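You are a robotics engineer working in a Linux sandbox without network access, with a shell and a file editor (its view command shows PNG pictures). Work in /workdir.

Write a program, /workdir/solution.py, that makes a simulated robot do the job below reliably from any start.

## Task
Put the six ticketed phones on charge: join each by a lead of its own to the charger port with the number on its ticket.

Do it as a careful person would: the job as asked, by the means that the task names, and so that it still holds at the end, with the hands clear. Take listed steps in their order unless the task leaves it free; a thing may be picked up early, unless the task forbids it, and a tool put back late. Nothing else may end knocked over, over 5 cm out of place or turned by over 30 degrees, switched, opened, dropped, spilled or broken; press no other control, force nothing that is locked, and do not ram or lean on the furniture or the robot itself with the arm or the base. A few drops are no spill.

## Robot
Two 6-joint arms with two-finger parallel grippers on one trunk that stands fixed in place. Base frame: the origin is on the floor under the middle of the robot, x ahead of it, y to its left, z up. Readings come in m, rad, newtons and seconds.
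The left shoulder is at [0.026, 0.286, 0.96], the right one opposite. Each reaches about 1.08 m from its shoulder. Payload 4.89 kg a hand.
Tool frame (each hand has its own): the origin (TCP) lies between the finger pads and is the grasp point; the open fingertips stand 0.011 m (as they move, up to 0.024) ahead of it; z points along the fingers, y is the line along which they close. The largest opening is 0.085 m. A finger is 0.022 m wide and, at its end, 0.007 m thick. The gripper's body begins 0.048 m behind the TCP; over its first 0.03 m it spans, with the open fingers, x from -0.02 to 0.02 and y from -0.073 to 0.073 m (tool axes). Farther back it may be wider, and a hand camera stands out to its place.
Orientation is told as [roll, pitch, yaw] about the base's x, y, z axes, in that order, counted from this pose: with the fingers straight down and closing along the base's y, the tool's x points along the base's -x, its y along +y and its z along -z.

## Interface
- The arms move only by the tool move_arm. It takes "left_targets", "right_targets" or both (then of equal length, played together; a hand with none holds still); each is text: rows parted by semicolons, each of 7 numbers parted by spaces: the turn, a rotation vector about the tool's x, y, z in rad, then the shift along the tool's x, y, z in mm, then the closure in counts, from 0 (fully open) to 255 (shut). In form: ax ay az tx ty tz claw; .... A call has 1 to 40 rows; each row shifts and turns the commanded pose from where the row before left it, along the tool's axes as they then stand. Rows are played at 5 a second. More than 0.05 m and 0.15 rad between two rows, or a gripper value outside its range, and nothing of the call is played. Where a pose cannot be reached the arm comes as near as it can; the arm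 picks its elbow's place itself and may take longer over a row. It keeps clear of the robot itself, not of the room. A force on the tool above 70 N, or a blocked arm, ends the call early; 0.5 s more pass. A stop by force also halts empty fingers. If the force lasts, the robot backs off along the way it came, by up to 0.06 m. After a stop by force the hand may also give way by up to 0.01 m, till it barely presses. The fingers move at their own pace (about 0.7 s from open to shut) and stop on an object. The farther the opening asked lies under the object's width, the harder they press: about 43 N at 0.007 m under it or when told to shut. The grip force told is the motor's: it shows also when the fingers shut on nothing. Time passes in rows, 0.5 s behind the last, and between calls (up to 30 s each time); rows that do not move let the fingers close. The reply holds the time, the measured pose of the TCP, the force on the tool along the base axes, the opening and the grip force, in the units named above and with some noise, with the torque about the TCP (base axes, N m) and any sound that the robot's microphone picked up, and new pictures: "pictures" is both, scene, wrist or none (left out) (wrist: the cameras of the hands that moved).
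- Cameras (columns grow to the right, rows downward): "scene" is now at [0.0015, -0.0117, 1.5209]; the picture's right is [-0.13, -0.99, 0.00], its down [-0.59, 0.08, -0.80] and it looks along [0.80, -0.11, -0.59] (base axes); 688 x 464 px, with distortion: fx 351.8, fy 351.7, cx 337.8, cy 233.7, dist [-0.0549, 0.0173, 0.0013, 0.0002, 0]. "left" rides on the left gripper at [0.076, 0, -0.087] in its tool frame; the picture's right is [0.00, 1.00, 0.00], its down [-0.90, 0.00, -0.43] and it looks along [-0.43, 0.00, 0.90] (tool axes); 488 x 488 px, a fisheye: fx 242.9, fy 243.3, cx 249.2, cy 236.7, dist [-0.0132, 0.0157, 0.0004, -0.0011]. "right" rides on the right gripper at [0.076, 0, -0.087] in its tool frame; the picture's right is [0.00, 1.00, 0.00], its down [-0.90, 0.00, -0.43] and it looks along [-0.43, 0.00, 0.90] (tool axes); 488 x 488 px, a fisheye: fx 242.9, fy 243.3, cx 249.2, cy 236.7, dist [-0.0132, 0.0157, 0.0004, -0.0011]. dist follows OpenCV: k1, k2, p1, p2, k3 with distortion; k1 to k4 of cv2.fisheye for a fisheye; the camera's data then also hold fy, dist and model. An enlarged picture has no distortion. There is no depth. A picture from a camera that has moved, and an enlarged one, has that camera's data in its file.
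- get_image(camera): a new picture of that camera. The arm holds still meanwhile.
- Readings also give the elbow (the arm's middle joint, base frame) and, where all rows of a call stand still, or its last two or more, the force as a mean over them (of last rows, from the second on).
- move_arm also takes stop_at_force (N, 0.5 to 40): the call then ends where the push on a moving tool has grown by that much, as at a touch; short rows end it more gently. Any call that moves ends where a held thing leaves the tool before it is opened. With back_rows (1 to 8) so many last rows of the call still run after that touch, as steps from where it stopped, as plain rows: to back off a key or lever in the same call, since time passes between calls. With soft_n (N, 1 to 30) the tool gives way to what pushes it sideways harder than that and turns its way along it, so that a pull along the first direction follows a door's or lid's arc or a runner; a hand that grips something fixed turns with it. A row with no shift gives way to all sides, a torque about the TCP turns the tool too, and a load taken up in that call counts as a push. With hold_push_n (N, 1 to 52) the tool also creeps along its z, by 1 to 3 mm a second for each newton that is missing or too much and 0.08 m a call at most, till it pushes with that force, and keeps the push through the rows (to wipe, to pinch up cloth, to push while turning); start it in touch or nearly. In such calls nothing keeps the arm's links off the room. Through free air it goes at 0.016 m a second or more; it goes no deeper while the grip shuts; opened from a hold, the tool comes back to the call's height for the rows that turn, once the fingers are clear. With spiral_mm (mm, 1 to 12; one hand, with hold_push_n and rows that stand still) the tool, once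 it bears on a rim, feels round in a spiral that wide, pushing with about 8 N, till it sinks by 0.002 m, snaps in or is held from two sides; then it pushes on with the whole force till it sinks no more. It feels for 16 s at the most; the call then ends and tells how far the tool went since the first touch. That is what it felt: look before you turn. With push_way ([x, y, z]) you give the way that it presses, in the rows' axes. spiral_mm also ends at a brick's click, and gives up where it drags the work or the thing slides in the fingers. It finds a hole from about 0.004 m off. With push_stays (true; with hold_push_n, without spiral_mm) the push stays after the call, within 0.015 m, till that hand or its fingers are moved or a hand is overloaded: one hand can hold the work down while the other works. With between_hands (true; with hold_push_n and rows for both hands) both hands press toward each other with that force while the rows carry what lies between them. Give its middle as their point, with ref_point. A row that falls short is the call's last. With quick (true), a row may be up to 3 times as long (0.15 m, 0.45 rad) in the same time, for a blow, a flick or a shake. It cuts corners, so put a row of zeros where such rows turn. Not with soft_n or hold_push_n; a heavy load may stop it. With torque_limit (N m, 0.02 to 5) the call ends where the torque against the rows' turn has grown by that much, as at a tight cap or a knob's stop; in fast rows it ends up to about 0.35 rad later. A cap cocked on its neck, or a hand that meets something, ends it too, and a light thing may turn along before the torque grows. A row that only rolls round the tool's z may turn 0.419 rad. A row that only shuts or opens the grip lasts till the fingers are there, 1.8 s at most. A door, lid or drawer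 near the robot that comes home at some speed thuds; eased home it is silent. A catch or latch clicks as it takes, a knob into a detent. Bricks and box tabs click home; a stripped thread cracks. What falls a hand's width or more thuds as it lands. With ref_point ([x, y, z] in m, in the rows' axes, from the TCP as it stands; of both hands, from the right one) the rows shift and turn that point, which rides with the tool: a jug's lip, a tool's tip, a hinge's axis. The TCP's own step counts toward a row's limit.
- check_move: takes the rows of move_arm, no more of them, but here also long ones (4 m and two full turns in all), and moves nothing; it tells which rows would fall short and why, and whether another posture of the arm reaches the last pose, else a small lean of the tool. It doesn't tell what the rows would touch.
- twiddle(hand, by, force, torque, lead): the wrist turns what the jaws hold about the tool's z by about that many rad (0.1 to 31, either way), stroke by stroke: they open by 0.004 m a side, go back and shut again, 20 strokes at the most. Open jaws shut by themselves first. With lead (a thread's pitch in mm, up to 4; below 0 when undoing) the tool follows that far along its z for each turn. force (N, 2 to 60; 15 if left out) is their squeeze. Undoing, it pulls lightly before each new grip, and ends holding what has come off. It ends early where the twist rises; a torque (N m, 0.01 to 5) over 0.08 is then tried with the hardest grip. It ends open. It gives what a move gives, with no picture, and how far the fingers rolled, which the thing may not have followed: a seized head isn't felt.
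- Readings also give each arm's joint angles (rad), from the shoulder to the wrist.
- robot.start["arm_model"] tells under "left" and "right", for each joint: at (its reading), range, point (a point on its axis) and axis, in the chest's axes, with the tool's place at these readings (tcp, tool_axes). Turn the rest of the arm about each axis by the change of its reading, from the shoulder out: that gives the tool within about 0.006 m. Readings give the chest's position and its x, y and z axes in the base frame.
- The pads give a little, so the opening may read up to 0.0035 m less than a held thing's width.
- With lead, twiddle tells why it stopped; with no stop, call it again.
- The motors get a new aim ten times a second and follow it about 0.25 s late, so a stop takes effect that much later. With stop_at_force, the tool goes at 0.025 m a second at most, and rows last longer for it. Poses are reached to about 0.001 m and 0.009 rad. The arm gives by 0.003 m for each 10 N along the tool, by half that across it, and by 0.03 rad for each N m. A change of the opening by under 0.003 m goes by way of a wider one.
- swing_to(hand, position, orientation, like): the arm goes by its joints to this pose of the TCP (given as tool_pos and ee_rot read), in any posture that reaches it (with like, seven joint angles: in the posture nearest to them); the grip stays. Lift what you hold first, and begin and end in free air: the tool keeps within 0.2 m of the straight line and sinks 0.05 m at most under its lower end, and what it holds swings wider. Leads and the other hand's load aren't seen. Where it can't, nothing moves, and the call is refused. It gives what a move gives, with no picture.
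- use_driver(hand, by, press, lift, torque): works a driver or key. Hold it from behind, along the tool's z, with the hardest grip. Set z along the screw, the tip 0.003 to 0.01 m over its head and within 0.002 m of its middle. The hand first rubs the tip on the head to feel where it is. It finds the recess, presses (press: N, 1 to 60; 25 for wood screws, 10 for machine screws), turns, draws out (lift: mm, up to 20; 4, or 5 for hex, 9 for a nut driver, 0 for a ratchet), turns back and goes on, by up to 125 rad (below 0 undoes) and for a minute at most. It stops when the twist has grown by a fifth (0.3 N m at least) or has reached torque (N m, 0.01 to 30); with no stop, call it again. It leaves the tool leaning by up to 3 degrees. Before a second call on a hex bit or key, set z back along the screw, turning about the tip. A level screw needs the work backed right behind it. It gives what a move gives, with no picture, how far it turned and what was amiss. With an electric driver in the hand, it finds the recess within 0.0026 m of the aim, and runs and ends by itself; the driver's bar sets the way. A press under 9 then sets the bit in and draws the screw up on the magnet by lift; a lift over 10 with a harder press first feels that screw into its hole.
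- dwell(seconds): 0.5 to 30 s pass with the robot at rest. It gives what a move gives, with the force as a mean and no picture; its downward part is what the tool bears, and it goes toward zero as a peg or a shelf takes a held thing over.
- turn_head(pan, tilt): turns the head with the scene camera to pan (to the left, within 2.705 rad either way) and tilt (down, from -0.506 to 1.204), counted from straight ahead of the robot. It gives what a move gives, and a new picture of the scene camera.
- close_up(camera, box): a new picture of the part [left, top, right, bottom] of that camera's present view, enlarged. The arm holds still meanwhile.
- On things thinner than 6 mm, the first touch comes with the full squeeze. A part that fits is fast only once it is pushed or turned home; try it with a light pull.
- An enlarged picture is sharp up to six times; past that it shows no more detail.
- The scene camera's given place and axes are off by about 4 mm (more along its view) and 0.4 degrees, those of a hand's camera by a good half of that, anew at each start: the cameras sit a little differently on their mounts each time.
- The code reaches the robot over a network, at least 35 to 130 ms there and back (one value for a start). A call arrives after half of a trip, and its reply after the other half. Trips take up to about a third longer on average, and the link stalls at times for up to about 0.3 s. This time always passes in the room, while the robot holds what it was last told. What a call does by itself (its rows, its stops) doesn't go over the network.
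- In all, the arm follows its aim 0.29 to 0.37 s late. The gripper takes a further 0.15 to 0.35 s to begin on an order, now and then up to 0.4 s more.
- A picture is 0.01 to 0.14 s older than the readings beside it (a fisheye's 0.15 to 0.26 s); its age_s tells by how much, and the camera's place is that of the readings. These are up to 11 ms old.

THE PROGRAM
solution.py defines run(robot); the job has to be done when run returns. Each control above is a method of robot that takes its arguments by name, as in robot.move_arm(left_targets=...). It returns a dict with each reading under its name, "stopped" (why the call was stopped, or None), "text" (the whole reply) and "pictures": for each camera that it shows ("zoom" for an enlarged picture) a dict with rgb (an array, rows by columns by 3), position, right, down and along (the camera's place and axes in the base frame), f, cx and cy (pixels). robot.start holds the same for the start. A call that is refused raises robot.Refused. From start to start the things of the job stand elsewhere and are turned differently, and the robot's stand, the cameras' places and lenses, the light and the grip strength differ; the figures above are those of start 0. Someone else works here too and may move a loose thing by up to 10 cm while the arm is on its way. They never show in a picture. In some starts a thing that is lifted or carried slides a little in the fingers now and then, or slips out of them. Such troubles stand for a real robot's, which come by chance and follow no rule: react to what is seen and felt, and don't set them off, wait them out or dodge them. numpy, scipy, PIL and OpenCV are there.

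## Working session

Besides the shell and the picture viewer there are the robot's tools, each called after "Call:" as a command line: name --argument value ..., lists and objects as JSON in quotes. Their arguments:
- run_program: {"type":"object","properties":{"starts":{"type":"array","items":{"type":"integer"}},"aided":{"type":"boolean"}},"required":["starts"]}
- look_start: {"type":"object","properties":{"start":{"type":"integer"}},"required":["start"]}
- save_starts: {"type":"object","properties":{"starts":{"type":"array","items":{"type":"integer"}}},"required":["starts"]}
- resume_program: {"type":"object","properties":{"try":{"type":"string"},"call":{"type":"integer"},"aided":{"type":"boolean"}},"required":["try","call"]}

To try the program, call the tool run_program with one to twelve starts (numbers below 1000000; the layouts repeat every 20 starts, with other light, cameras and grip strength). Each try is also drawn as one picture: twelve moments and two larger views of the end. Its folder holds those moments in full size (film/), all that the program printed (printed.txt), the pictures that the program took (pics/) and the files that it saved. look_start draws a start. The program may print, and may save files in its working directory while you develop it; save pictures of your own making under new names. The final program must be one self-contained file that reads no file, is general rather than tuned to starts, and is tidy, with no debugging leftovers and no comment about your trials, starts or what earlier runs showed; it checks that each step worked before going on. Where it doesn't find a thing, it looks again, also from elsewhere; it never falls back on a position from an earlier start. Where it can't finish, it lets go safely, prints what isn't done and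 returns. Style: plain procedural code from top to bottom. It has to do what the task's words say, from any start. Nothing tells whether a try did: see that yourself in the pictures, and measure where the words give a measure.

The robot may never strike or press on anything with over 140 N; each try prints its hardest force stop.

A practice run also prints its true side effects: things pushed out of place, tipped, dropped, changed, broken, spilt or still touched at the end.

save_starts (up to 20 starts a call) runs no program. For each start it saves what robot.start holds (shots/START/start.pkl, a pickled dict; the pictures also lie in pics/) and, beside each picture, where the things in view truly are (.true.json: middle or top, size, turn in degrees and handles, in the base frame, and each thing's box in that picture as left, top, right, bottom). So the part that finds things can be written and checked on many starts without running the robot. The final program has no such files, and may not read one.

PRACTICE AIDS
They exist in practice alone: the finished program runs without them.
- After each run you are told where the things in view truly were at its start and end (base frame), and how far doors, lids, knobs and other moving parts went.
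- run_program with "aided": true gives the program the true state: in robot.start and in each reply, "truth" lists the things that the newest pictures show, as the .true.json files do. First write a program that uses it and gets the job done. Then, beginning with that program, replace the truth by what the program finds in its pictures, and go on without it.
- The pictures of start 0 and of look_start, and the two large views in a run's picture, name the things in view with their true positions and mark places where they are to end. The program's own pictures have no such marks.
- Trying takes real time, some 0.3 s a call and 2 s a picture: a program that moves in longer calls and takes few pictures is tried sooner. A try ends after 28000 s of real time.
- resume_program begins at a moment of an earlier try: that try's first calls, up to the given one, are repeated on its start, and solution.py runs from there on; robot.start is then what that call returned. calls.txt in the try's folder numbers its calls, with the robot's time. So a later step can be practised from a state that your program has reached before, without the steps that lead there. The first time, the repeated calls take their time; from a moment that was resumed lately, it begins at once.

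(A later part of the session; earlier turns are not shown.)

```bash
cd /workdir && cat src/f_search.py src/g_grip.py
```

```text
# ================================================================ looking for a plug
def rise(job, arm):
    """Rows that lift the tool straight up to where it clears everything on the table."""
    height = job["station"]["origin"][2] + TRAVEL_HEIGHT
    return leg_rows(arm, at_height(arm["pos"], height), step=0.03) if arm["pos"][2] < height - 0.005 else []


def change_hand(job, hand):
    """Park the arm that is at work, unless it is the one wanted."""
    if job["hand"] not in (None, hand):
        arm = job["arms"][job["hand"]]
        play(job["robot"], arm, rise(job, arm) + leg_rows(arm, PARK[arm["hand"]], tool_axes(0)))
    job["hand"] = hand
    return job["arms"].get(hand)


def take_arm(job, *places):
    """The arm that reaches all these places most easily."""
    def reach(hand):
        far = max(np.linalg.norm(place[:2] - job["arms"][hand]["column"]) for place in places)
        return far - (0.05 if hand == job["hand"] and far < 0.86 else 0)

    return change_hand(job, min(HANDS, key=reach))


def table_picture(job, arm, target, yaw, view):
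    """A picture of the table round a target from above, with its colour maps."""
    distance, lean, size, back = VIEWS[view]
    target, axes = at_height(target, job["station"]["origin"][2]), tool_axes(yaw)
    rows = rise(job, arm) + leg_rows(arm, viewing_place(arm, target, axes, distance, lean), axes)
    play(job["robot"], arm, rows + still_rows(arm, 2))
    pic = hand_picture(job["robot"], arm, outline(target - back * heading(yaw), yaw, size, size))
    seated = [(end["kind"], end["socket"]) for end in job["ends"] if end["seated"] and view != "seat"]
    pic["mask"] = table_mask(pic, job["station"], seated)
    pic["maps"] = colour_maps(pic, pic["mask"])
    job["picture"] = pic
    event("wide" if view == "wide" else "close", pic["index"], seated)  #DBG
    return pic


def note_plugs(job, pic, colours):
    """Update where the loose plugs of these colours lie and how they can be gripped. Gives those seen."""
    def near(end, plug, distance):
        return end["seen"] is not None and np.linalg.norm(end["seen"]["centre"] - plug["centre"]) < distance

    seen = []
    for colour in colours:
        ends = [end for end in job["ends"] if end["colour"] == colour and not end["seated"]]
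        found = find_plugs(pic, colour, job["station"]["origin"][2]) if ends else []
        gains = np.zeros((len(ends), len(found) + 2))
        for i, end in enumerate(ends):
            for j, fits in enumerate(found):
                plug = fits[end["kind"]]
                gains[i, j] = plug["score"] - 0.7 + 0.25 * near(end, plug, 0.025)
                if len(ends) == 1:
                    gains[i, j] += 0.1
                else:
                    partner = ends[1 - i]
                    gains[i, j] += plug["score"] - fits[partner["kind"]]["score"] - 0.3 * near(partner, plug, 0.012)
        for i, j in zip(*linear_sum_assignment(-gains)):
            if gains[i, j] > 0:
                plug = found[j][ends[i]["kind"]]
                if in_view(pic, outline(plug["centre"], plug["yaw"], 0.05, 0.06)) or not near(ends[i], plug, 0.004):
                    ends[i]["seen"] = dict(plug, grip=choose_grip(job, pic, plug, ends[i]["tried"]))
                seen.append((colour, plug["kind"]))
                event("seen", pic["index"], colour, plug["kind"], ends[i]["seen"], gains[i, j])  #DBG
    return seen


def search_places(station):
    return [in_base(station, x, y, 0) for x in (-0.1, -0.2) for y in (-0.28, -0.09, 0.09, 0.28)]


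def survey(job):
    """Look over the table for the loose plugs."""
    for number, place in enumerate(search_places(job["station"])):
        if number < 4 or not all(end["seen"] for end in job["ends"]):
            note_plugs(job, table_picture(job, take_arm(job, place), place, job["station"]["yaw"], "wide"), LEADS)


def hand_yaw(job, yaw):
    """The tool's yaw for a plug with this heading: the same, or the opposite if it points back."""
    turn = wrap(yaw - job["station"]["yaw"])
    return job["station"]["yaw"] + (turn if abs(turn) < 2.0 else wrap(turn + np.pi))


def look_closely(job, end, goal):
    """Hover over a plug until it lies square under the camera. Gives the arm, or None if it is not there."""
    for _ in range(3):
        guess = end["seen"]
        arm = take_arm(job, guess["centre"] + 0.03 * heading(guess["yaw"]), goal)
        arm["claw"] = claw_for(PLUGS[end["kind"]]["width"] + 2 * FINGER_PLAY)
        pic = table_picture(job, arm, guess["centre"], hand_yaw(job, guess["yaw"]), "plug")
        if (end["colour"], end["kind"]) not in note_plugs(job, pic, [end["colour"]]):
            return None
        plug = end["seen"]
        if np.linalg.norm(plug["centre"] - guess["centre"]) < 0.014 and abs(wrap(plug["yaw"] - guess["yaw"])) < 0.6:
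            break
    return arm


def locate(job, end, goal):
    """Look for a plug where it was last seen, then round that place, then all over the table.
    Gives the arm that hovers over it, or None."""
    arm = look_closely(job, end, goal) if end["seen"] else None
    last = end["seen"]["centre"] if end["seen"] else end["row"]
    for place in [last] + sorted(search_places(job["station"]), key=lambda place: np.linalg.norm(place - last)):
        if arm:
            break
        note("search", end["colour"], end["kind"])  #DBG
        pic = table_picture(job, take_arm(job, place, goal), place, job["station"]["yaw"], "wide")
        if (end["colour"], end["kind"]) in note_plugs(job, pic, LEADS):
            arm = look_closely(job, end, goal)
    return arm


# ================================================================ gripping and moving things
def opening_of(arm):
    return arm["reply"][arm["hand"] + "_opening"]


def holds(arm):
    return opening_of(arm) > 0.0008 and arm["claw"] == SHUT


def let_go(job, arm, opening):
    """Open the fingers and rise. They open wider, low down, if a plug has turned and jams between them."""
    low = arm["pos"]
    for wanted in opening + np.array([0, 0.01, 0.02]):
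        arm["claw"] = claw_for(wanted)
        play(job["robot"], arm, still_rows(arm))
        if opening_of(arm) < wanted + 0.0011:
            play(job["robot"], arm, rise(job, arm) or still_rows(arm))
            if opening_of(arm) < wanted + 0.0011:
                return
            play(job["robot"], arm, leg_rows(arm, low, step=0.006), stop_at_force=3)
        note("JAM", 1000 * wanted, 1000 * opening_of(arm))  #DBG


def pinch(job, arm, tips, yaw, width, leeway):
    """Lower the fingertips to a point, astride a thing this wide, and shut them. They may stop up to
    leeway too high. True if they then hold something; if not, the hand is left free and up."""
    robot, place = job["robot"], tips + [0, 0, FINGERTIP]
    arm["claw"] = claw_for(width + 2 * FINGER_PLAY)
    above = at_height(place, job["station"]["origin"][2] + TRAVEL_HEIGHT - 0.007)
    play(robot, arm, leg_rows(arm, above, tool_axes(yaw)))
    if not arm["reply"]["stopped"]:
        play(robot, arm, leg_rows(arm, place + [0, 0, 0.011], step=0.008), stop_at_force=3)
        trim(robot, arm, place + [0, 0, 0.011], [0.0025, 0.0013, 0.002])
    if not arm["reply"]["stopped"]:
        play(robot, arm, leg_rows(arm, place, count=4), stop_at_force=3)
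        trim(robot, arm, place, [0.004, 0.004, 0.0009])
    short = measured_pose(arm["reply"], arm["hand"])[0] - place
    note("pinch", 1000 * short)  #DBG
    if np.linalg.norm(short[:2]) < 0.006 and short[2] < leeway:
        arm["claw"] = SHUT
        play(robot, arm, still_rows(arm))
        note("opening", 1000 * opening_of(arm), arm["reply"][arm["hand"] + "_grip_force"])  #DBG
        if holds(arm):
            return True
    let_go(job, arm, width + 2 * FINGER_PLAY)
    return False


def grasp(job, arm, plug):
    """Take a loose plug by its chosen grip. Gives how it is held, or None: the body's middle in the tool's
    frame, the tool's turn from the station's heading at which the plug has that heading, and whether the
    hold is fit for plugging in."""
    grip, shape, station = plug["grip"], PLUGS[plug["kind"]], job["station"]
    tips = at_height(grip["point"], station["origin"][2] + grip["lift"])
    yaw = hand_yaw(job, grip["yaw"])
    height = CABLE_WIDTH if grip["width"] == CABLE_WIDTH else shape["height"]
    if not pinch(job, arm, tips, yaw, grip["width"], height - grip["lift"] - 0.0008):
        return None
    pos, axes = measured_pose(arm["reply"], arm["hand"])
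    middle = axes.T @ (plug["centre"] - pos)
    middle[1] = (axes.T @ (plug["centre"] - grip["point"]))[1]
    deep = pos[2] - FINGERTIP - tips[2] < 0.0018
    return dict(middle=middle, turn=wrap(yaw - station["yaw"]) - wrap(plug["yaw"] - station["yaw"]),
                true=grip["true"] and deep and -0.002 < opening_of(arm) - shape["width"] < 0.0012)


def carry(job, arm, place, axes):
    """Take the held plug over the cables to above a place; true if it got there and is still held."""
    height = job["station"]["origin"][2] + CARRY_HEIGHT
    rows = leg_rows(arm, at_height(arm["pos"], height), step=0.015)
    rows += leg_rows(arm, at_height(place, height), axes, step=0.025)
#DBG{
    if FAULTS and RNG[0].random() < FAULTS:
        k = int(RNG[0].integers(2, len(rows) + 1))
        note("SLIP", k, len(rows))
        job["robot"].move_arm(**{arm["hand"] + "_targets": ";".join(rows[:k])}, stop_at_force=6)
        job["robot"].move_arm(**{arm["hand"] + "_targets": "0 0 0 0 0 0 180"})
        r = job["robot"].move_arm(**{arm["hand"] + "_targets": "0 0 0 0 0 0 180;0 0 0 0 0 0 180;0 0 0 0 0 0 255;0 0 0 0 0 0 255;0 0 0 0 0 0 255"})
        arm["reply"] = r
        arm["pos"], arm["axes"] = measured_pose(r, arm["hand"])
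        return False
#DBG}
    play(job["robot"], arm, rows, stop_at_force=6)
    return holds(arm) and not arm["reply"]["stopped"]


def put_down(job, arm, height):
    """Lower what is held until the tool is at a height or it touches, and leave it there."""
    if holds(arm):
        play(job["robot"], arm, leg_rows(arm, at_height(arm["pos"], height), step=0.003), stop_at_force=3)
    let_go(job, arm, opening_of(arm) + 2 * FINGER_PLAY)


def lay_down(job, arm, end, hold, spot):
    """Put the held plug on the table, pointing at the station, with its cable trailing behind it."""
    plug, yaw = end["seen"], job["station"]["yaw"]
    turn = np.clip(hold["turn"], -1.7, 1.7)
    axes = tool_axes(yaw + turn)
    place = at_height(spot, plug["centre"][2]) - axes @ hold["middle"]
    if holds(arm) and carry(job, arm, place - 0.02 * heading(yaw), axes):
        play(job["robot"], arm, leg_rows(arm, place + [0, 0, 0.012], step=0.012), stop_at_force=6)
    centre = at_height(arm["pos"] + arm["axes"] @ hold["middle"], plug["centre"][2])
    end["seen"] = dict(plug, centre=centre, yaw=yaw + turn - hold["turn"])
    put_down(job, arm, place[2])


def move_cable(job, arm, point, yaw, shift, lift):
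    """Pick a cable up at a point and put it down a little way off."""
    if pinch(job, arm, at_height(point, job["station"]["origin"][2] + 0.0003), yaw, CABLE_WIDTH, 0.0025):
        start = arm["pos"]
        rows = leg_rows(arm, start + [0, 0, lift], step=0.008)
        play(job["robot"], arm, rows + leg_rows(arm, start + shift + [0, 0, lift], step=0.008), stop_at_force=4)
        put_down(job, arm, start[2] + 0.003)


def uncover(job, arm, end):
    """Move aside the cable that lies on a plug; false if it is not free to be moved."""
    plug, station = end["seen"], job["station"]
    pic = table_picture(job, arm, plug["centre"], station["yaw"], "wide")
    points = flat_grid(plug["centre"], plug["yaw"], 0.02, 0.028, 0.001)
    shares = {colour: look_up(pic["maps"][colour], pic, points) for colour in LEADS if colour != end["colour"]}
    colour = max(shares, key=lambda colour: shares[colour].sum())
    others = [other for other in job["ends"] if other["colour"] == colour]
    if shares[colour].sum() < 15 or any(other["seated"] for other in others):
        return False
    keep_off = [(plug["centre"], 0.02)] + [(other["seen"]["centre"], 0.07) for other in others if other["seen"]]
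    found = cable_grip(job, pic, colour, plug["centre"], keep_off)
    if found is None:
        return False
    point, yaw = found
    across = heading(yaw + np.pi / 2)
    side = (np.average(points.reshape(-1, 3), 0, shares[colour].ravel()) - plug["centre"]) @ across
    note("UNCOVER", end["colour"], end["kind"], colour, 1000 * in_station(station, point), float(yaw), 1000 * side)  #DBG
    move_cable(job, arm, point, yaw, np.copysign(0.04, side) * across, 0.025)
    return True


def draw_out(job, end):
    """Draw a lead a little way along its cable, to bring a plug that hides or is wedged into the open."""
    station = job["station"]
    last = end["seen"]["centre"] if end["seen"] else end["row"]
    middle = in_base(station, -0.11, in_station(station, last)[1], 0)
    arm = take_arm(job, middle, last)
    pic = table_picture(job, arm, middle, station["yaw"], "wide")
    keep_off = [(last, 0.035)] + end["drawn"][-1:]
    for other in job["ends"]:
        if other["colour"] == end["colour"] and other is not end and other["seen"]:
            course = follow_cable(pic, other["seen"], station["origin"][2], 0.15 if other["seated"] else 0.1)
            keep_off += [(point, 0.012) for point, _ in course[::4]]
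            keep_off += [(other["socket"], 0.11)] * other["seated"]
    found = cable_grip(job, pic, end["colour"], last, keep_off)
    if found:
        point, yaw = found
        end["drawn"].append((point, 0.03))
        shift = np.copysign(0.04, (point - last) @ heading(yaw)) * heading(yaw)
        if in_station(station, last + shift)[0] < -0.17:
            shift = 0.04 * heading(station["yaw"])
        note("DRAW", end["colour"], end["kind"], 1000 * in_station(station, point), float(yaw))  #DBG
        move_cable(job, arm, point, yaw, shift, 0.02)
    else:
        end["drawn"] = []


def take_up(job, arm, end):
    """Grip the plug under the hand, or work it free first. Gives how it is held, or None."""
    plug = end["seen"]
    grip = plug["grip"]
    note("GRIP", end["colour"], end["kind"], arm["hand"], 1000 * in_station(job["station"], plug["centre"])[:2], float(plug["yaw"]), "s%.0f l%.0f t%d c%.0f cov%d" % (1000 * grip["shift"], 1000 * grip["lift"], grip["true"], grip["cost"], grip["covered"]))  #DBG
    end["uncovering"] = grip["covered"] and not end["uncovering"]
    if end["uncovering"] and uncover(job, arm, end):
        return None
    if grip["cost"] > 85:
        end["tried"] = []
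        draw_out(job, end)
        return None
    hold = grasp(job, arm, plug)
    end["tried"] = [] if hold else end["tried"] + [grip]
    overhung = any(other["seated"] and np.linalg.norm(other["socket"] - plug["centre"]) < 0.05
                   for other in job["ends"])
    if hold and grip["shift"] < -0.015 and (grip["covered"] or overhung):
        back = arm["pos"] - 0.03 * heading(grip["yaw"]) + [0, 0, 0.005]
        play(job["robot"], arm, leg_rows(arm, back, step=0.006), stop_at_force=3)
    return hold
```

```bash
cd /workdir && cat src/d_station.py
```

```text
# ================================================================ finding and reading the station
def digit_template(digit, size, step):
    """A dark digit with a pale margin, at the scale of a grid."""
    fine = cv2.resize(DIGITS[digit], (round(size["width"] / step) * 4, round(size["height"] / step) * 4))
    margin = 4 * max(1, round(0.003 / step))
    fine = np.pad(fine, ((margin, margin), (2 * margin, 2 * margin)))
    return 1 - cv2.resize(fine, None, fx=0.25, fy=0.25, interpolation=cv2.INTER_AREA)


def match(image, template):
    """Normalised correlation with the template's middle at each pixel."""
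    rows, cols = template.shape
    padded = cv2.copyMakeBorder(image, rows // 2, (rows - 1) // 2, cols // 2, (cols - 1) // 2,
                                cv2.BORDER_REPLICATE)
    return cv2.matchTemplate(padded, template, cv2.TM_CCOEFF_NORMED)


def ticket_row(pic, centre):
    """The station's pose from the row of six ticket digits, or None."""
    step, best = 0.002, (0, None, None, None)
    templates = [digit_template(d, TICKET_DIGIT, step) for d in range(6)]
    shifts = np.round(-PHONE_Y / step).astype(int)
    for yaw in np.radians(np.arange(-21, 22, 3)):
        points = flat_grid(centre, yaw, 1.3, 0.6, step)
        rgb, seen = sample(pic, points)
        likeness = np.max([match(rgb.mean(2), t) for t in templates], 0) * seen
        wide = cv2.dilate(likeness, np.ones((7, 7)))
        row, col, score = peak(np.mean([np.roll(wide, -s, 1) for s in shifts], 0))
        if score > best[0]:
            best = (score, points, likeness, (row, col))
    score, points, likeness, place = best
    if score < 0.6:
        return None
    found = []
    for shift in shifts:
        part, r0, c0 = window(likeness, place[0], place[1] + shift, 8, 8)
        if part.size == 0 or part.max() < 0.45:
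            return None
        row, col, _ = peak(part)
        found.append(grid_point(points, r0 + row, c0 + col))
    slope, middle = np.polyfit(PHONE_Y, np.array(found), 1)
    yaw = np.arctan2(-slope[0], slope[1])
    note("row score %.2f scale %.3f" % (score, np.linalg.norm(slope)))  #DBG
    return dict(origin=middle - about_z(yaw) @ [TICKET_DIGIT["x"], 0, TICKET_DIGIT["z"]], yaw=yaw)


def digit_scores(pic, station, y, size, dark):
    """How much the digit printed at this place looks like each of 1 to 6."""
    step = size["height"] / 80
    centre = in_base(station, size["x"], y, size["z"])
    rgb, _ = sample(pic, flat_grid(centre, station["yaw"], 2.2 * size["width"], 1.6 * size["height"], step))
    grey = rgb.mean(2)
    low, high = np.percentile(window(grey, grey.shape[0] / 2, grey.shape[1] / 2, 36, 22)[0], [8, 92])
    ink = (grey < (low + high) / 2) == dark
    _, labels, stats, middles = cv2.connectedComponentsWithStats(ink.astype(np.uint8))
    fitting = [k for k in range(1, len(stats)) if 60 < stats[k, 3] < 100 and stats[k, 4] > 400
               and abs(middles[k, 0] / grey.shape[1] - 0.5) < 0.22]
    if not fitting:
        return np.zeros(6)
    k = min(fitting, key=lambda k: abs(middles[k, 0] / grey.shape[1] - 0.5))
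    left, top, width, height = stats[k, :4]
    shape = cv2.resize((labels == k)[top:top + height, left:left + width].astype(np.float32), (10, 14),
                       interpolation=cv2.INTER_AREA)
    return np.nan_to_num([np.corrcoef(shape.ravel(), d.ravel())[0, 1] for d in DIGITS])


def numbers_from(scores, least):
    """Give each of six digits a different number; None if the reading is doubtful."""
    scores = np.array(scores)
    rows, cols = linear_sum_assignment(-scores)
    note("digits", cols + 1, np.round(scores[rows, cols], 2), np.round(np.sort(scores, 1)[:, -2], 2))  #DBG
    return [int(c) + 1 for c in cols] if np.sort(scores[rows, cols])[1] > least else None


def find_station(robot):
    """Find the station with the head camera and read the tickets and the port numbers."""
    for pan, tilt in ((0, 0.8), (0.3, 0.7), (-0.3, 0.7), (0, 0.95)):
        view = robot.turn_head(pan=pan, tilt=tilt)["pictures"]["scene"]
        centre = about_z(pan / 2) @ [0.78, 0, TABLE_GUESS + TICKET_DIGIT["z"]]
        station = ticket_row(scene_picture(robot, view, outline(centre, pan / 2, 1.0, 0.4)), centre)
        if station is None:
            continue
        tickets = []
        for rack in (PHONE_Y[:3], PHONE_Y[3:]):
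            middle = in_base(station, TICKET_DIGIT["x"], rack[1], TICKET_DIGIT["z"])
            pic = scene_picture(robot, view, outline(middle, station["yaw"], 0.25, 0.1))
            tickets += [digit_scores(pic, station, y, TICKET_DIGIT, True) for y in rack]
        middle = in_base(station, PORT_DIGIT["x"], 0, PORT_DIGIT["z"])
        pic = scene_picture(robot, view, outline(middle, station["yaw"], 0.2, 0.1))
        station["tickets"] = numbers_from(tickets, 0.6)
        station["port_numbers"] = numbers_from([digit_scores(pic, station, y, PORT_DIGIT, False)
                                                for y in PORT_Y], 0.3)
        if station["tickets"] and station["port_numbers"]:
            return station
    return None


def box_sum(image, width, height, step):
    """Sum of an image over a centred box whose sides need not be whole pixels."""
    sides = []
    for half in (width / 2 / step, height / 2 / step):
        at = np.arange(-np.ceil(half), np.ceil(half) + 1)
        sides.append(np.clip(half + 0.5 - np.abs(at), 0, 1).astype(np.float32))
    return cv2.sepFilter2D(image, -1, *sides, borderType=cv2.BORDER_REPLICATE) * step ** 2


def socket_map(pic, centre, yaw, kind, width, height):
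    """How much each point of an upright face looks like a socket: dark within a pale rim."""
    step = 0.00015
    points = grid(centre, -about_z(yaw)[:, 1], np.array([0, 0, -1.0]), width, height, step)
    rgb, seen = sample(pic, points)
    light = np.log(rgb.mean(2) + 8)
    w, h = PLUGS[kind]["socket_inside"]
    sizes = [(w + grow, h + grow) for grow in (-0.0018, 0, 0.0014, 0.003)]
    sums = [box_sum(light, a, b, step) for a, b in sizes]
    inner, rim, outer = [(sums[i + 1] - sums[i]) / (np.prod(sizes[i + 1]) - np.prod(sizes[i])) for i in range(3)]
    score = np.minimum(rim - inner, 1) + (rim - outer if kind == "large" else 0)
    return points, score * seen, step


def find_socket(pic, guess, yaw, kind, slack):
    """The point of the face through guess at which a socket shows, and how plainly it does."""
    points, score, step = socket_map(pic, guess, yaw, kind, 2 * slack + 0.02, 2 * slack + 0.012)
    reach = round(slack / step)
    part, r0, c0 = window(score, score.shape[0] // 2, score.shape[1] // 2, reach, reach)
    row, col, value = peak(part)
    return grid_point(points, r0 + row, c0 + col), value


def find_ports(pic, station, slack):
    """Points on the lines of sight to those of the charger's ports that show in a picture."""
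    centre = in_base(station, 0, 0, PLUGS["large"]["socket_z"])
    points, score, step = socket_map(pic, centre, station["yaw"], "large", 0.16 + 2 * slack, 0.012 + 2 * slack)
    shifts = np.round(-PORT_Y / step).astype(int)
    wide = cv2.dilate(score, np.ones((25, 25)))
    together = np.mean([np.roll(wide, -s, 1) for s in shifts], 0)
    reach = round(slack / step)
    part, r0, c0 = window(together, score.shape[0] // 2, score.shape[1] // 2, reach, reach)
    row, col, _ = peak(part)
    ports = []
    for shift in shifts:
        part, r1, c1 = window(score, r0 + row, c0 + col + shift, 30, 30)
        r, c, value = peak(part)
        if value > 0.25:
            ports.append(grid_point(points, r1 + r, c1 + c))
    note("ports", len(ports), "%.2f" % together.max())  #DBG
    return ports


def fit_station(station, sightings):
    """Fit the station's pose and each hand camera's mounting error to the ports seen."""
    def misses(x):
        pose = dict(origin=x[:3], yaw=x[3])
        errors = dict(zip(HANDS, x[4:].reshape(2, 6)))
        out = [x[4:] / np.tile([0.003] * 3 + [0.004] * 3, 2), [(x[2] - TABLE_GUESS) / 0.005]]
        ports = np.array([in_base(pose, 0, y, PLUGS["large"]["socket_z"]) for y in PORT_Y])
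        for hand, pic, pixels in sightings:
            size = np.linalg.norm(ports - pic["position"], axis=1)[:, None] / pic["f"]
            miss = ((project(corrected(pic, errors[hand]), ports) - pixels) * size / 0.00015).ravel()
            out.append(miss / (1 + miss ** 2 / 4) ** 0.4)
        return np.concatenate(out)

    fit = least_squares(misses, [*station["origin"], station["yaw"]] + [0.0] * 12, x_scale=0.001)
    note("fit", 1000 * fit.x, "rms %.2f" % np.sqrt(np.mean(fit.fun[13:] ** 2)))  #DBG
    return (dict(origin=fit.x[:3], yaw=fit.x[3]), dict(zip(HANDS, fit.x[4:].reshape(2, 6))),
            np.sqrt(np.mean(fit.fun ** 2)))


def calibrate(robot, arms, station, hand, sightings):
    """Look at the ports from several sides with one hand; true if they fit the charger's shape."""
    arm = arms[hand]
    side = 1 if hand == "left" else -1
    good = 0
    for yaw, pitch, distance, lean in ((-0.7, -0.65, 0.22, 0.2), (-0.1, -0.85, 0.19, 0.25),
                                       (0.5, -0.5, 0.22, 0.1), (0, -0.2, 0.19, 0.05)):
        target = in_base(station, 0, 0, PLUGS["large"]["socket_z"])
        axes = tool_axes(station["yaw"] + side * yaw, pitch)
        place = viewing_place(arm, target, axes, distance, lean)
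        place[2] = max(place[2], station["origin"][2] + 0.1)
        play(robot, arm, leg_rows(arm, place, axes) + still_rows(arm, 3))
        pic = hand_picture(robot, arm, outline(target, station["yaw"], 0.17 if sightings else 0.21, 0.05))
        ports = find_ports(pic, station, 0.012 if sightings else 0.025)
        if len(ports) < 6:
            continue
        sighting = (hand, pic["uncorrected"], project(pic, ports))
        pose, errors, miss = fit_station(station, sightings + [sighting])
        if miss < 2.5:
            good += 1
            sightings.append(sighting)
            station.update(pose)
            for name in HANDS:
                arms[name]["mount_error"] = errors[name]
    return good >= 3


def front_picture(robot, arm, target, yaw, width):
    """A slanting picture of the station's front round a point."""
    axes = tool_axes(yaw, -0.5)
    play(robot, arm, leg_rows(arm, viewing_place(arm, target, axes, 0.22, 0.15), axes) + still_rows(arm, 3))
    return hand_picture(robot, arm, outline(target, yaw, width, 0.03))


def find_phone_sockets(robot, arm, station, phone_y):
    """The sockets of one rack's phones: where they show, else where the rack's shape puts them."""
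    yaw, height = station["yaw"], PLUGS["small"]["socket_z"]
    pic = front_picture(robot, arm, in_base(station, 0, phone_y[1], height), yaw, 0.2)
    sockets = []
    for y in phone_y:
        socket = in_base(station, 0, y, height)
        point, value = find_socket(pic, socket, yaw, "small", 0.004)
        if value > 0.25:
            socket = seen_at(pic, point, socket[2])
        note("socket", 1000 * (in_station(station, socket) - [0, y, height]), value)  #DBG
        sockets.append(socket)
    return sockets
```

```bash
cd /workdir && cat src/e_plugs.py
```

```text
# ================================================================ finding plugs on the table
def ramp(values, low, high):
    return np.clip((values - low) / (high - low), 0, 1)


def pixel_rays(pic):
    rows, cols = np.indices(pic["rgb"].shape[:2])
    rays = np.stack([(cols - pic["cx"]) / pic["f"], (rows - pic["cy"]) / pic["f"], np.ones(rows.shape)], -1)
    return rays @ camera_axes(pic).T


def box_corners(centre, yaw, size):
    signs = np.array([(i, j, k) for i in (-1, 1) for j in (-1, 1) for k in (-1, 1)])
    return centre + (signs * np.array(size) / 2) @ about_z(yaw).T


def table_mask(pic, station, seated):
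    """Pixels that look at the open table: not at the station, a seated plug or the fingers."""
    rays = pixel_rays(pic)
    mask = rays[..., 2] < -0.2
    drop = np.minimum(rays[..., 2:], -0.2)
    for height in (0.0, 0.045):
        points = in_station(station, pic["position"] + rays * (station["origin"][2] + height - pic["position"][2]) / drop)
        mask &= (points[..., 0] < -0.003) | (np.abs(points[..., 1]) > STATION_HALF_WIDTH)
        if height == 0:
            mask &= np.abs(points[..., 1]) < TABLE_HALF_WIDTH + 0.05
    eye = pic["tool_axes"].T @ (pic["position"] - pic["tool_pos"])
    sight = rays @ pic["tool_axes"]
    mask &= eye[0] + sight[..., 0] * (FINGERTIP - eye[2]) / np.maximum(sight[..., 2], 0.01) > 0.012
    mask = mask.astype(np.uint8)
    for kind, socket in seated:
        size = np.array([BODY_LENGTH + 0.004, PLUGS[kind]["width"] + 0.002, PLUGS[kind]["height"] + 0.002])
        corners = box_corners(socket - about_z(station["yaw"])[:, 0] * BODY_LENGTH / 2, station["yaw"], size)
        if np.all((corners - pic["position"]) @ pic["along"] > 0.02):
            cv2.fillConvexPoly(mask, cv2.convexHull(project(pic, corners).astype(np.int32)), 0)
    return mask > 0


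def colour_maps(pic, mask):
    """Per pixel, from 0 to 1: how much it has each lead's colour, and how much it is not bare table."""
    logs = np.log(cv2.GaussianBlur(pic["rgb"].astype(np.float32), (0, 0), 0.8) + 10)
    light, red, blue = logs.mean(2), logs[..., 0] - logs[..., 1], logs[..., 2] - logs[..., 1]
    if mask.sum() < 2000:
        return {name: np.zeros_like(light) for name in (*LEADS, "any")}
    wood = mask & (red - blue >= np.percentile((red - blue)[mask], 35))
    light, red, blue = [channel - np.median(channel[wood]) for channel in (light, red, blue)]
    bare = (mask & (np.hypot(red, blue) < 0.06) & (light > -0.6)).astype(np.float32)
    blur = 0.015 * pic["f"] / (pic["position"][2] - TABLE_GUESS) / 4
    weight, *sums = [cv2.GaussianBlur(cv2.resize(bare * channel, None, fx=0.25, fy=0.25, interpolation=cv2.INTER_AREA),
                                      (0, 0), blur) for channel in (1, light, red, blue)]
    light, red, blue = [channel - cv2.resize(total / (weight + 0.01), channel.shape[::-1])
                        for channel, total in zip((light, red, blue), sums)]
    tint = np.hypot(red, blue)
    maps = {}
    for name, (a, b) in LEAD_TINTS.items():
        along = (red * a + blue * b) / np.hypot(a, b)
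        maps[name] = ramp(along / np.hypot(a, b), 0.3, 0.55) * ramp(along / (tint + 1e-6), 0.8, 0.9)
    neutral = ramp(tint, 0.36, 0.26)
    cold = ramp(blue - red, 0.05, 0.12) * ramp(blue, 0.0, 0.05) * neutral
    maps["white"] = cold * ramp(light, -0.02, 0.12)
    maps["grey"] = cold * ramp(light, 0.17, 0.06) * ramp(light, -0.65, -0.45)
    maps["black"] = neutral * ramp(light, -0.45, -0.7) * np.maximum(ramp(blue - red, 0, 0.06), ramp(light, -0.9, -1.2))
    maps["any"] = np.max([*maps.values(), cold, ramp(tint, 0.15, 0.25)], 0)
    return {name: (chart * mask).astype(np.float32) for name, chart in maps.items()}


def look_up(chart, pic, points):
    """Values of a picture-sized chart at points in space, 0 outside the picture."""
    uv = project(pic, points).astype(np.float32)
    return cv2.remap(chart, uv[..., 0], uv[..., 1], cv2.INTER_LINEAR, borderValue=0)


def plug_probes(plug, eye, band):
    """Points just inside (weight above 0) and outside (below 0) of a plug's outline as seen from
    eye, in the plug's frame: origin in the middle of its body, x toward the tip. Of a plug in a
    socket only the rear part stands against the table."""
    colour, kind = plug["colour"], plug["kind"]
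    w, top, half = PLUGS[kind]["width"] / 2, PLUGS[kind]["height"] / 2 - 0.0004, BODY_LENGTH / 2
    pale = {"white": 1.5, "grey": 0.8}.get(colour, 0)  # pale flanks take on the table's tint
    foot = top * (max(pale - 0.7 * plug.get("in_socket", 0), 0) - 0.8)
    tip = half + PLUGS[kind]["metal"][0]
    probes = []
    for side in (-1, 1):
        z = foot if side * eye[1] > w else top
        for x in np.linspace(-0.8, 0.8, 7) * half:
            probes += [(x, side * (w - band), z, 1), (x, side * (w + band), z, -1)]
        z = foot if -eye[0] > half else top
        for y in (0.62 * w, 0.8 * w):
            probes += [(band - half, side * y, z, 1), (-band - half, side * (y + 0.0006), z, -1)]
        z = foot if eye[0] > half else top
        for y, beyond in ((0.3 * w, -0.4), (0.82 * w, -1)):
            probes += [(half - band, side * y, z, 1), (half + band, side * y, z, beyond)]
        for back in (0.006, 0.009, 0.012):
            probes += [(-half - back, 0, 0, 0.7), (-half - back, side * 0.006, 0, -0.7)]
        probes += [(tip + 0.004, side * 0.001, 0, -1), (0, side * 0.002, top, 1)]
    probes = np.array([probe for probe in probes if probe[0] < -0.002 or not plug.get("in_socket")])
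    return probes[:, :3], probes[:, 3] / probes[probes[:, 3] > 0, 3].sum()


def best_pose(chart, pic, plug, shifts, turns, band):
    """The plug at that one of all these shifts and turns at which it fits its colour's chart best."""
    moves = np.array([(a, b, 0) for a in shifts for b in shifts])
    best = dict(plug, score=-1)
    for yaw in plug["yaw"] + turns:
        axes = about_z(yaw)
        points, weights = plug_probes(plug, axes.T @ (pic["position"] - plug["centre"]), band)
        scores = look_up(chart, pic, plug["centre"] + (moves[:, None] + points[None]) @ axes.T) @ weights
        if scores.max() > best["score"]:
            best.update(score=float(scores.max()), centre=plug["centre"] + axes @ moves[scores.argmax()], yaw=wrap(yaw))
    return best


def lead_chart(pic, colour, place, blur=0.0004):
    """A lead's colour map, partly set where another lead may hide it, blurred by a length at a place."""
    others = np.max([pic["maps"][name] for name in LEADS if name != colour], 0)
    pixels = blur * pic["f"] / np.linalg.norm(place - pic["position"])
    return cv2.GaussianBlur(np.maximum(pic["maps"][colour], 0.4 * others), (0, 0), pixels)


def refine_pose(chart, pic, plug):
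    for reach, turn, band in ((0.002, 0.12, 0.0013), (0.0007, 0.04, 0.001)):
        plug = best_pose(chart, pic, plug, np.linspace(-reach, reach, 9), np.linspace(-turn, turn, 7), band)
    return plug


def find_plugs(pic, colour, table_z):
    """The loose plugs of one colour in a picture, each fitted as either kind."""
    rows, cols = pic["rgb"].shape[:2]
    middle = seen_at(pic, pic["position"] + pixel_rays(pic)[rows // 2, cols // 2], table_z + 0.006)
    span = min(0.6, 1.5 * cols * np.linalg.norm(middle - pic["position"]) / pic["f"])
    points = flat_grid(middle, 0, span, span, 0.001)
    disc = cv2.getStructuringElement(cv2.MORPH_ELLIPSE, (13, 13)).astype(np.float32)
    narrow = cv2.morphologyEx(look_up(pic["maps"][colour], pic, points), cv2.MORPH_TOPHAT, np.ones((31, 31)))
    solid = cv2.GaussianBlur(cv2.filter2D(narrow, -1, disc / disc.sum()), (0, 0), 2.5)
    chart = lead_chart(pic, colour, middle)
    found = []
    for _ in range(7):
        row, col, value = peak(solid)
        if value < 0.34:
            break
        cv2.circle(solid, (round(col), round(row)), 17, 0, -1)
        fits = {}
        for kind in PLUGS:
            centre = np.array([*grid_point(points, row, col)[:2], table_z + PLUGS[kind]["height"] / 2])
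            plug = best_pose(chart, pic, dict(colour=colour, kind=kind, centre=centre, yaw=0.0),
                             np.linspace(-0.009, 0.009, 13), np.radians(np.arange(0, 360, 10)), 0.0018)
            fits[kind] = refine_pose(chart, pic, plug)
        best = max(fits.values(), key=lambda plug: plug["score"])
        if best["score"] > 0.4 and in_view(pic, outline(best["centre"], best["yaw"], 0.022, 0.036)):
            found.append((best["score"], best["centre"], fits))
    kept = []
    for _, centre, fits in sorted(found, key=lambda entry: -entry[0]):
        if all(np.linalg.norm(centre - other) > 0.013 for other, _ in kept):
            kept.append((centre, fits))
    return [fits for _, fits in kept]


def seat_of(job, pic, end):
    """A plug as it sits in its socket, and how far it stands out."""
    yaw = job["station"]["yaw"]
    home = end["socket"] - heading(yaw) * BODY_LENGTH / 2
    chart = lead_chart(pic, end["colour"], home)
    plug = dict(colour=end["colour"], kind=end["kind"], centre=home, yaw=yaw, in_socket=True)
    plug = best_pose(chart, pic, plug, np.linspace(-0.007, 0.007, 15), np.linspace(-0.24, 0.24, 7), 0.0018)
    plug = refine_pose(chart, pic, plug)
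    return plug, heading(yaw) @ (home - plug["centre"]) - PLUGS[end["kind"]]["flush"]


# ================================================================ choosing a grip
def follow_cable(pic, plug, table_z, length):
    """Points 3 mm apart along a plug's cable, from the boot on and as far as it shows, with their headings."""
    point, yaw = seen_at(pic, plug["centre"] - 0.02 * heading(plug["yaw"]), table_z + 0.0025), plug["yaw"]
    chart = lead_chart(pic, plug["colour"], point, 0.001)
    turns, ahead = np.linspace(-0.4, 0.4, 17), np.linspace(0.002, 0.012, 6)
    course = [(point, yaw)]
    for _ in range(round(length / 0.003)):
        probes = point - heading(yaw + turns)[:, None] * ahead[:, None]
        scores = look_up(chart, pic, probes).mean(1) - 0.15 * np.abs(turns)
        if scores.max() < 0.3:
            break
        yaw += turns[scores.argmax()]
        point = point - 0.003 * heading(yaw)
        course.append((point, yaw))
    return course


def clutter_round(job, pic, plug, course):
    """Points round a plug, one for each square millimetre: those taken by other things, those taken by
    things taller than a cable on the table, those barred by the station, and those on top of the lead."""
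    shape, station = PLUGS[plug["kind"]], job["station"]
    flat = flat_grid(at_height(plug["centre"] - 0.04 * heading(plug["yaw"]), station["origin"][2]),
                     plug["yaw"], 0.14, 0.14, 0.001)
    along, across, _ = np.moveaxis((flat - plug["centre"]) @ about_z(plug["yaw"]), -1, 0)
    body = (np.abs(across) < shape["width"] / 2) & (np.abs(along) < BODY_LENGTH / 2)
    lead = body | (np.abs(across) < np.where(along > 0, shape["width"], BOOT_WIDTH) / 2) & (np.abs(along) < 0.021)
    for point, _ in course:
        lead |= np.linalg.norm((flat - point)[..., :2], axis=-1) < 0.0022
    distance = 0.001 * cv2.distanceTransform((~lead).astype(np.uint8), cv2.DIST_L2, 5)

    low, top = flat + [0, 0, 0.003], flat + [0, 0, shape["height"]]
    own = cv2.dilate(look_up(pic["maps"][plug["colour"]], pic, low), np.ones((3, 3))) > 0.3
    taken = (look_up(pic["maps"]["any"], pic, low) > 0.5) & (distance > np.where(own, 0.0048, 0.0021))
    disc = cv2.getStructuringElement(cv2.MORPH_ELLIPSE, (7, 7))
    tall = cv2.morphologyEx(taken.astype(np.uint8), cv2.MORPH_OPEN, disc) > 0
    for end in job["ends"]:
        if end["seated"]:
            tall |= taken & (np.linalg.norm(low - end["socket"], axis=-1) < 0.1)
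    unseen = look_up(pic["mask"].astype(np.float32), pic, low) < 0.5
    others = np.max([pic["maps"][name] for name in LEADS if name != plug["colour"]], 0)
    hidden = others * (pic["maps"][plug["colour"]] < 0.3)
    inner = (np.abs(across) < shape["width"] / 2 - 0.0005) & (np.abs(along) < BODY_LENGTH / 2 - 0.0015)
    x, y, _ = np.moveaxis(in_station(station, flat), -1, 0)
    return dict(taken=flat[taken | unseen], tall=flat[tall | unseen],
                barred=flat[(x > -0.003) & (np.abs(y) < STATION_HALF_WIDTH)],
                on_body=flat[inner & (look_up(hidden, pic, top) > 0.5)],
                on_cable=[look_up(hidden, pic, point[None, None])[0, 0] > 0.5 for point, _ in course])


def choose_grip(job, pic, plug, tried):
    """Where along a plug or its cable, and how far over the table, the fingers meet the least clutter.
    A grip that is fit for plugging in is called true; the others serve to bring the plug into the clear."""
    course = follow_cable(pic, plug, job["station"]["origin"][2], 0.078)
    clutter = clutter_round(job, pic, plug, course)
    places = [(shift, plug["centre"] + shift * heading(plug["yaw"]), plug["yaw"],
               PLUGS[plug["kind"]]["width"] if shift > -0.0245 else BOOT_WIDTH, 0)
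              for shift in np.arange(-30, 4) * 0.001]
    places += [(-0.02 - 0.003 * i, *course[i], CABLE_WIDTH, 20 * any(clutter["on_cable"][:i]))
               for i in range(4, len(course) - 3)]
    grips = []
    for shift, point, yaw, width, crossed in places:
        swept = [FINGER_WIDTH / 2 + 0.001, width / 2 + FINGER_PLAY + FINGER_THICKNESS + 0.001, 1]
        taken, tall, barred, on_body = [np.all(np.abs((clutter[name] - point) @ about_z(yaw)) < swept, 1).sum()
                                        for name in ("taken", "tall", "barred", "on_body")]
        cost = 500 * abs(shift + 0.005) + crossed + tall + 2 * max(on_body - 8, 0) + 200 * (barred > 0)
        grip = dict(shift=shift, point=point, yaw=yaw, width=width, true=False)
        if -0.0105 < shift < -0.0025:
            grips.append(dict(grip, lift=PLUGS[plug["kind"]]["height"] - GRIP_DEPTH, cost=cost + taken, true=True))
            grips.append(dict(grip, lift=0.0042, cost=cost + 14 + tall + 0.05 * taken))
        else:
            grips.append(dict(grip, lift=0.001 if width > CABLE_WIDTH else 0.0003, cost=cost + 12 + taken))
    for grip in grips:
        grip["cost"] += 20 * sum(old["lift"] == grip["lift"] and abs(old["shift"] - grip["shift"]) < 0.008
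                                 for old in tried)
    grip = min(grips, key=lambda grip: grip["cost"])
    grip["true"] &= abs(wrap(plug["yaw"] - job["station"]["yaw"])) < 2.0
    grip["covered"] = len(clutter["on_body"]) > 8
    grip["course"] = course  #DBG
    return grip


def cable_grip(job, pic, colour, near, keep_off):
    """Place and heading of a stretch of a lead's cable that has room for the fingers on both sides, near a
    point but outside the circles of keep_off; None if there is none."""
    step, best = 0.001, (170, None)
    centre = at_height(near, job["station"]["origin"][2] + CABLE_WIDTH / 2)
    for yaw in job["station"]["yaw"] + np.radians(np.arange(-90, 90, 12)):
        points = flat_grid(centre, yaw, 0.22, 0.22, step)
        line = box_sum(look_up(pic["maps"][colour], pic, points), 0.0025, 0.02, step) / (0.0025 * 0.02)
        taken = 1 - look_up(pic["mask"] - pic["maps"]["any"], pic, points)
        beside = 1e6 * (box_sum(taken, 0.028, 0.026, step) - box_sum(taken, 0.008, 0.026, step))
        cost = beside + 200 * (1 - line) + 800 * np.linalg.norm(points - centre, axis=-1)
        for place, radius in keep_off:
            cost += 200 * (np.linalg.norm((points - place)[..., :2], axis=-1) < radius)
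        row, col = np.unravel_index(cost.argmin(), cost.shape)
        if cost[row, col] < best[0]:
            best = (cost[row, col], (points[row, col], yaw))
    note("cable", colour, float(best[0]))  #DBG
    return best[1]


def roomy_spot(job, pic, end):
    """The place near a plug's own in the row where the picture shows the most room to lay and grip it."""
    station, step = job["station"], 0.002
    points = flat_grid(end["row"] + [0, 0, 0.003], station["yaw"], 0.2, 0.16, step)
    taken = 1 - look_up(pic["mask"] - pic["maps"]["any"], pic, points)
    cost = 1e6 * box_sum(taken, 0.042, 0.044, step) + 1500 * np.linalg.norm(points - end["row"], axis=-1)
    x, y, _ = np.moveaxis(in_station(station, points), -1, 0)
    cost += 1000 * ((x > ROW_X + 0.001) | (x < -0.13) | (np.abs(y) > STATION_HALF_WIDTH))
    return points.reshape(-1, 3)[cost.argmin()] - [0, 0, 0.003]
```

```bash
cd /workdir && cat runs/01[012]_*/log.txt | grep '^SEAT' | awk '{print $3,$4,$5}' | sort -k3 -n | awk '{a[$1" "$2]=a[$1" "$2]" "$3; n[$1" "$2]++} END{for(k in a){split(a[k],v," "); printf "%s n=%d:", k, n[k]; for(i=1;i<=8;i++) printf " %s", v[i]; print " ... med", v[int(n[k]/2)]}}' | sort; cat runs/012_*/log.txt | grep -E '^JAM' | head -20; cat work/odd.py
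```

```text
black large n=82: 0.86 0.87 0.87 0.87 0.88 0.88 0.88 0.89 ... med 0.92
black small n=82: 0.79 0.79 0.80 0.80 0.80 0.80 0.80 0.80 ... med 0.85
blue large n=80: 0.19 0.47 0.87 0.90 0.91 0.91 0.93 0.94 ... med 0.96
blue small n=76: 0.58 0.81 0.83 0.84 0.84 0.84 0.84 0.85 ... med 0.92
green large n=79: 0.89 0.94 0.94 0.94 0.96 0.98 0.98 0.98 ... med 0.99
green small n=85: 0.83 0.84 0.84 0.84 0.84 0.84 0.85 0.85 ... med 0.93
grey large n=86: 0.41 0.46 0.59 0.62 0.64 0.68 0.69 0.69 ... med 0.77
grey small n=78: 0.53 0.79 0.82 0.82 0.83 0.83 0.83 0.83 ... med 0.90
red large n=82: 0.00 0.04 0.18 0.21 0.21 0.94 0.98 0.98 ... med 0.99
red small n=78: 0.86 0.87 0.88 0.90 0.91 0.91 0.91 0.92 ... med 0.97
white large n=79: 0.20 0.94 0.94 0.95 0.95 0.96 0.97 0.97 ... med 0.99
white small n=84: 0.59 0.81 0.82 0.84 0.85 0.85 0.85 0.85 ... med 0.94
JAM 7.00 8.10
JAM 7.00 8.20
# odd.py RUN [starts]: prints only what is out of the ordinary
import sys,glob,re
run=int(sys.argv[1]); starts=sys.argv[2:] or sorted((d.split('start')[-1] for d in glob.glob('/workdir/runs/%03d_start*'%run)),key=int)
for s in starts:
    L=open('/workdir/runs/%03d_start%s/log.txt'%(run,s)).read().split('\n')
    out=[];t=0;g=0;n=0;snaps=0
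    for l in L:
        if l.startswith('  mv'):
            t=float(l.split()[2])
            if 'stopped' in l and ('70 N' in l or 'changed by as much' not in l): out.append('%d STOP%s'%(t,'!' if '70 N' in l else ''))
            h=re.findall(r"heard: ([^']*)",l)
            snaps+= h==['snap']
            if h and h!=['snap']: out.append('%d %s'%(t,h))
        elif l.startswith('GRIP'):
            g+=1
            if not re.search(r't1 c\d cov0',l): out.append('%d %s'%(t,re.sub(r'\s+',' ',re.sub(r'(\d+)\.\d*(?=[^\[]*\])',r'\1',l[5:])).replace(' left','').replace(' right','').replace(' large',' L').replace(' small',' s')))
            last=l
        elif l.startswith('opening'):
            o=float(l.split()[1])
            if not(11.9<o<13.2 or 15.5<o<16.5): out.append('o%.1f'%o)
        elif l.startswith('SEAT'):
            sc,x,df,tu=map(float,l.split()[4:8])
            if sc<0.7 or df>1.0 or abs(tu)>8: out.append('%d %s'%(t,l))
        elif l.startswith(('search','JAM','UNCOVER','DRAW','NEWSPOT','SLIP','INHAND!','REFUSED')): out.append('%d %s'%(t,re.sub(r'\s+',' ',l)[:60]))
        elif l.startswith('gap'): n+=1
    out=[o for i,o in enumerate(out) if not('search' in o and i and 'search' in out[i-1])]
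    print('==',s,'t',int(t),'grips',g,'pushes',n//2,'snaps',snaps); print(' | '.join(out))
```

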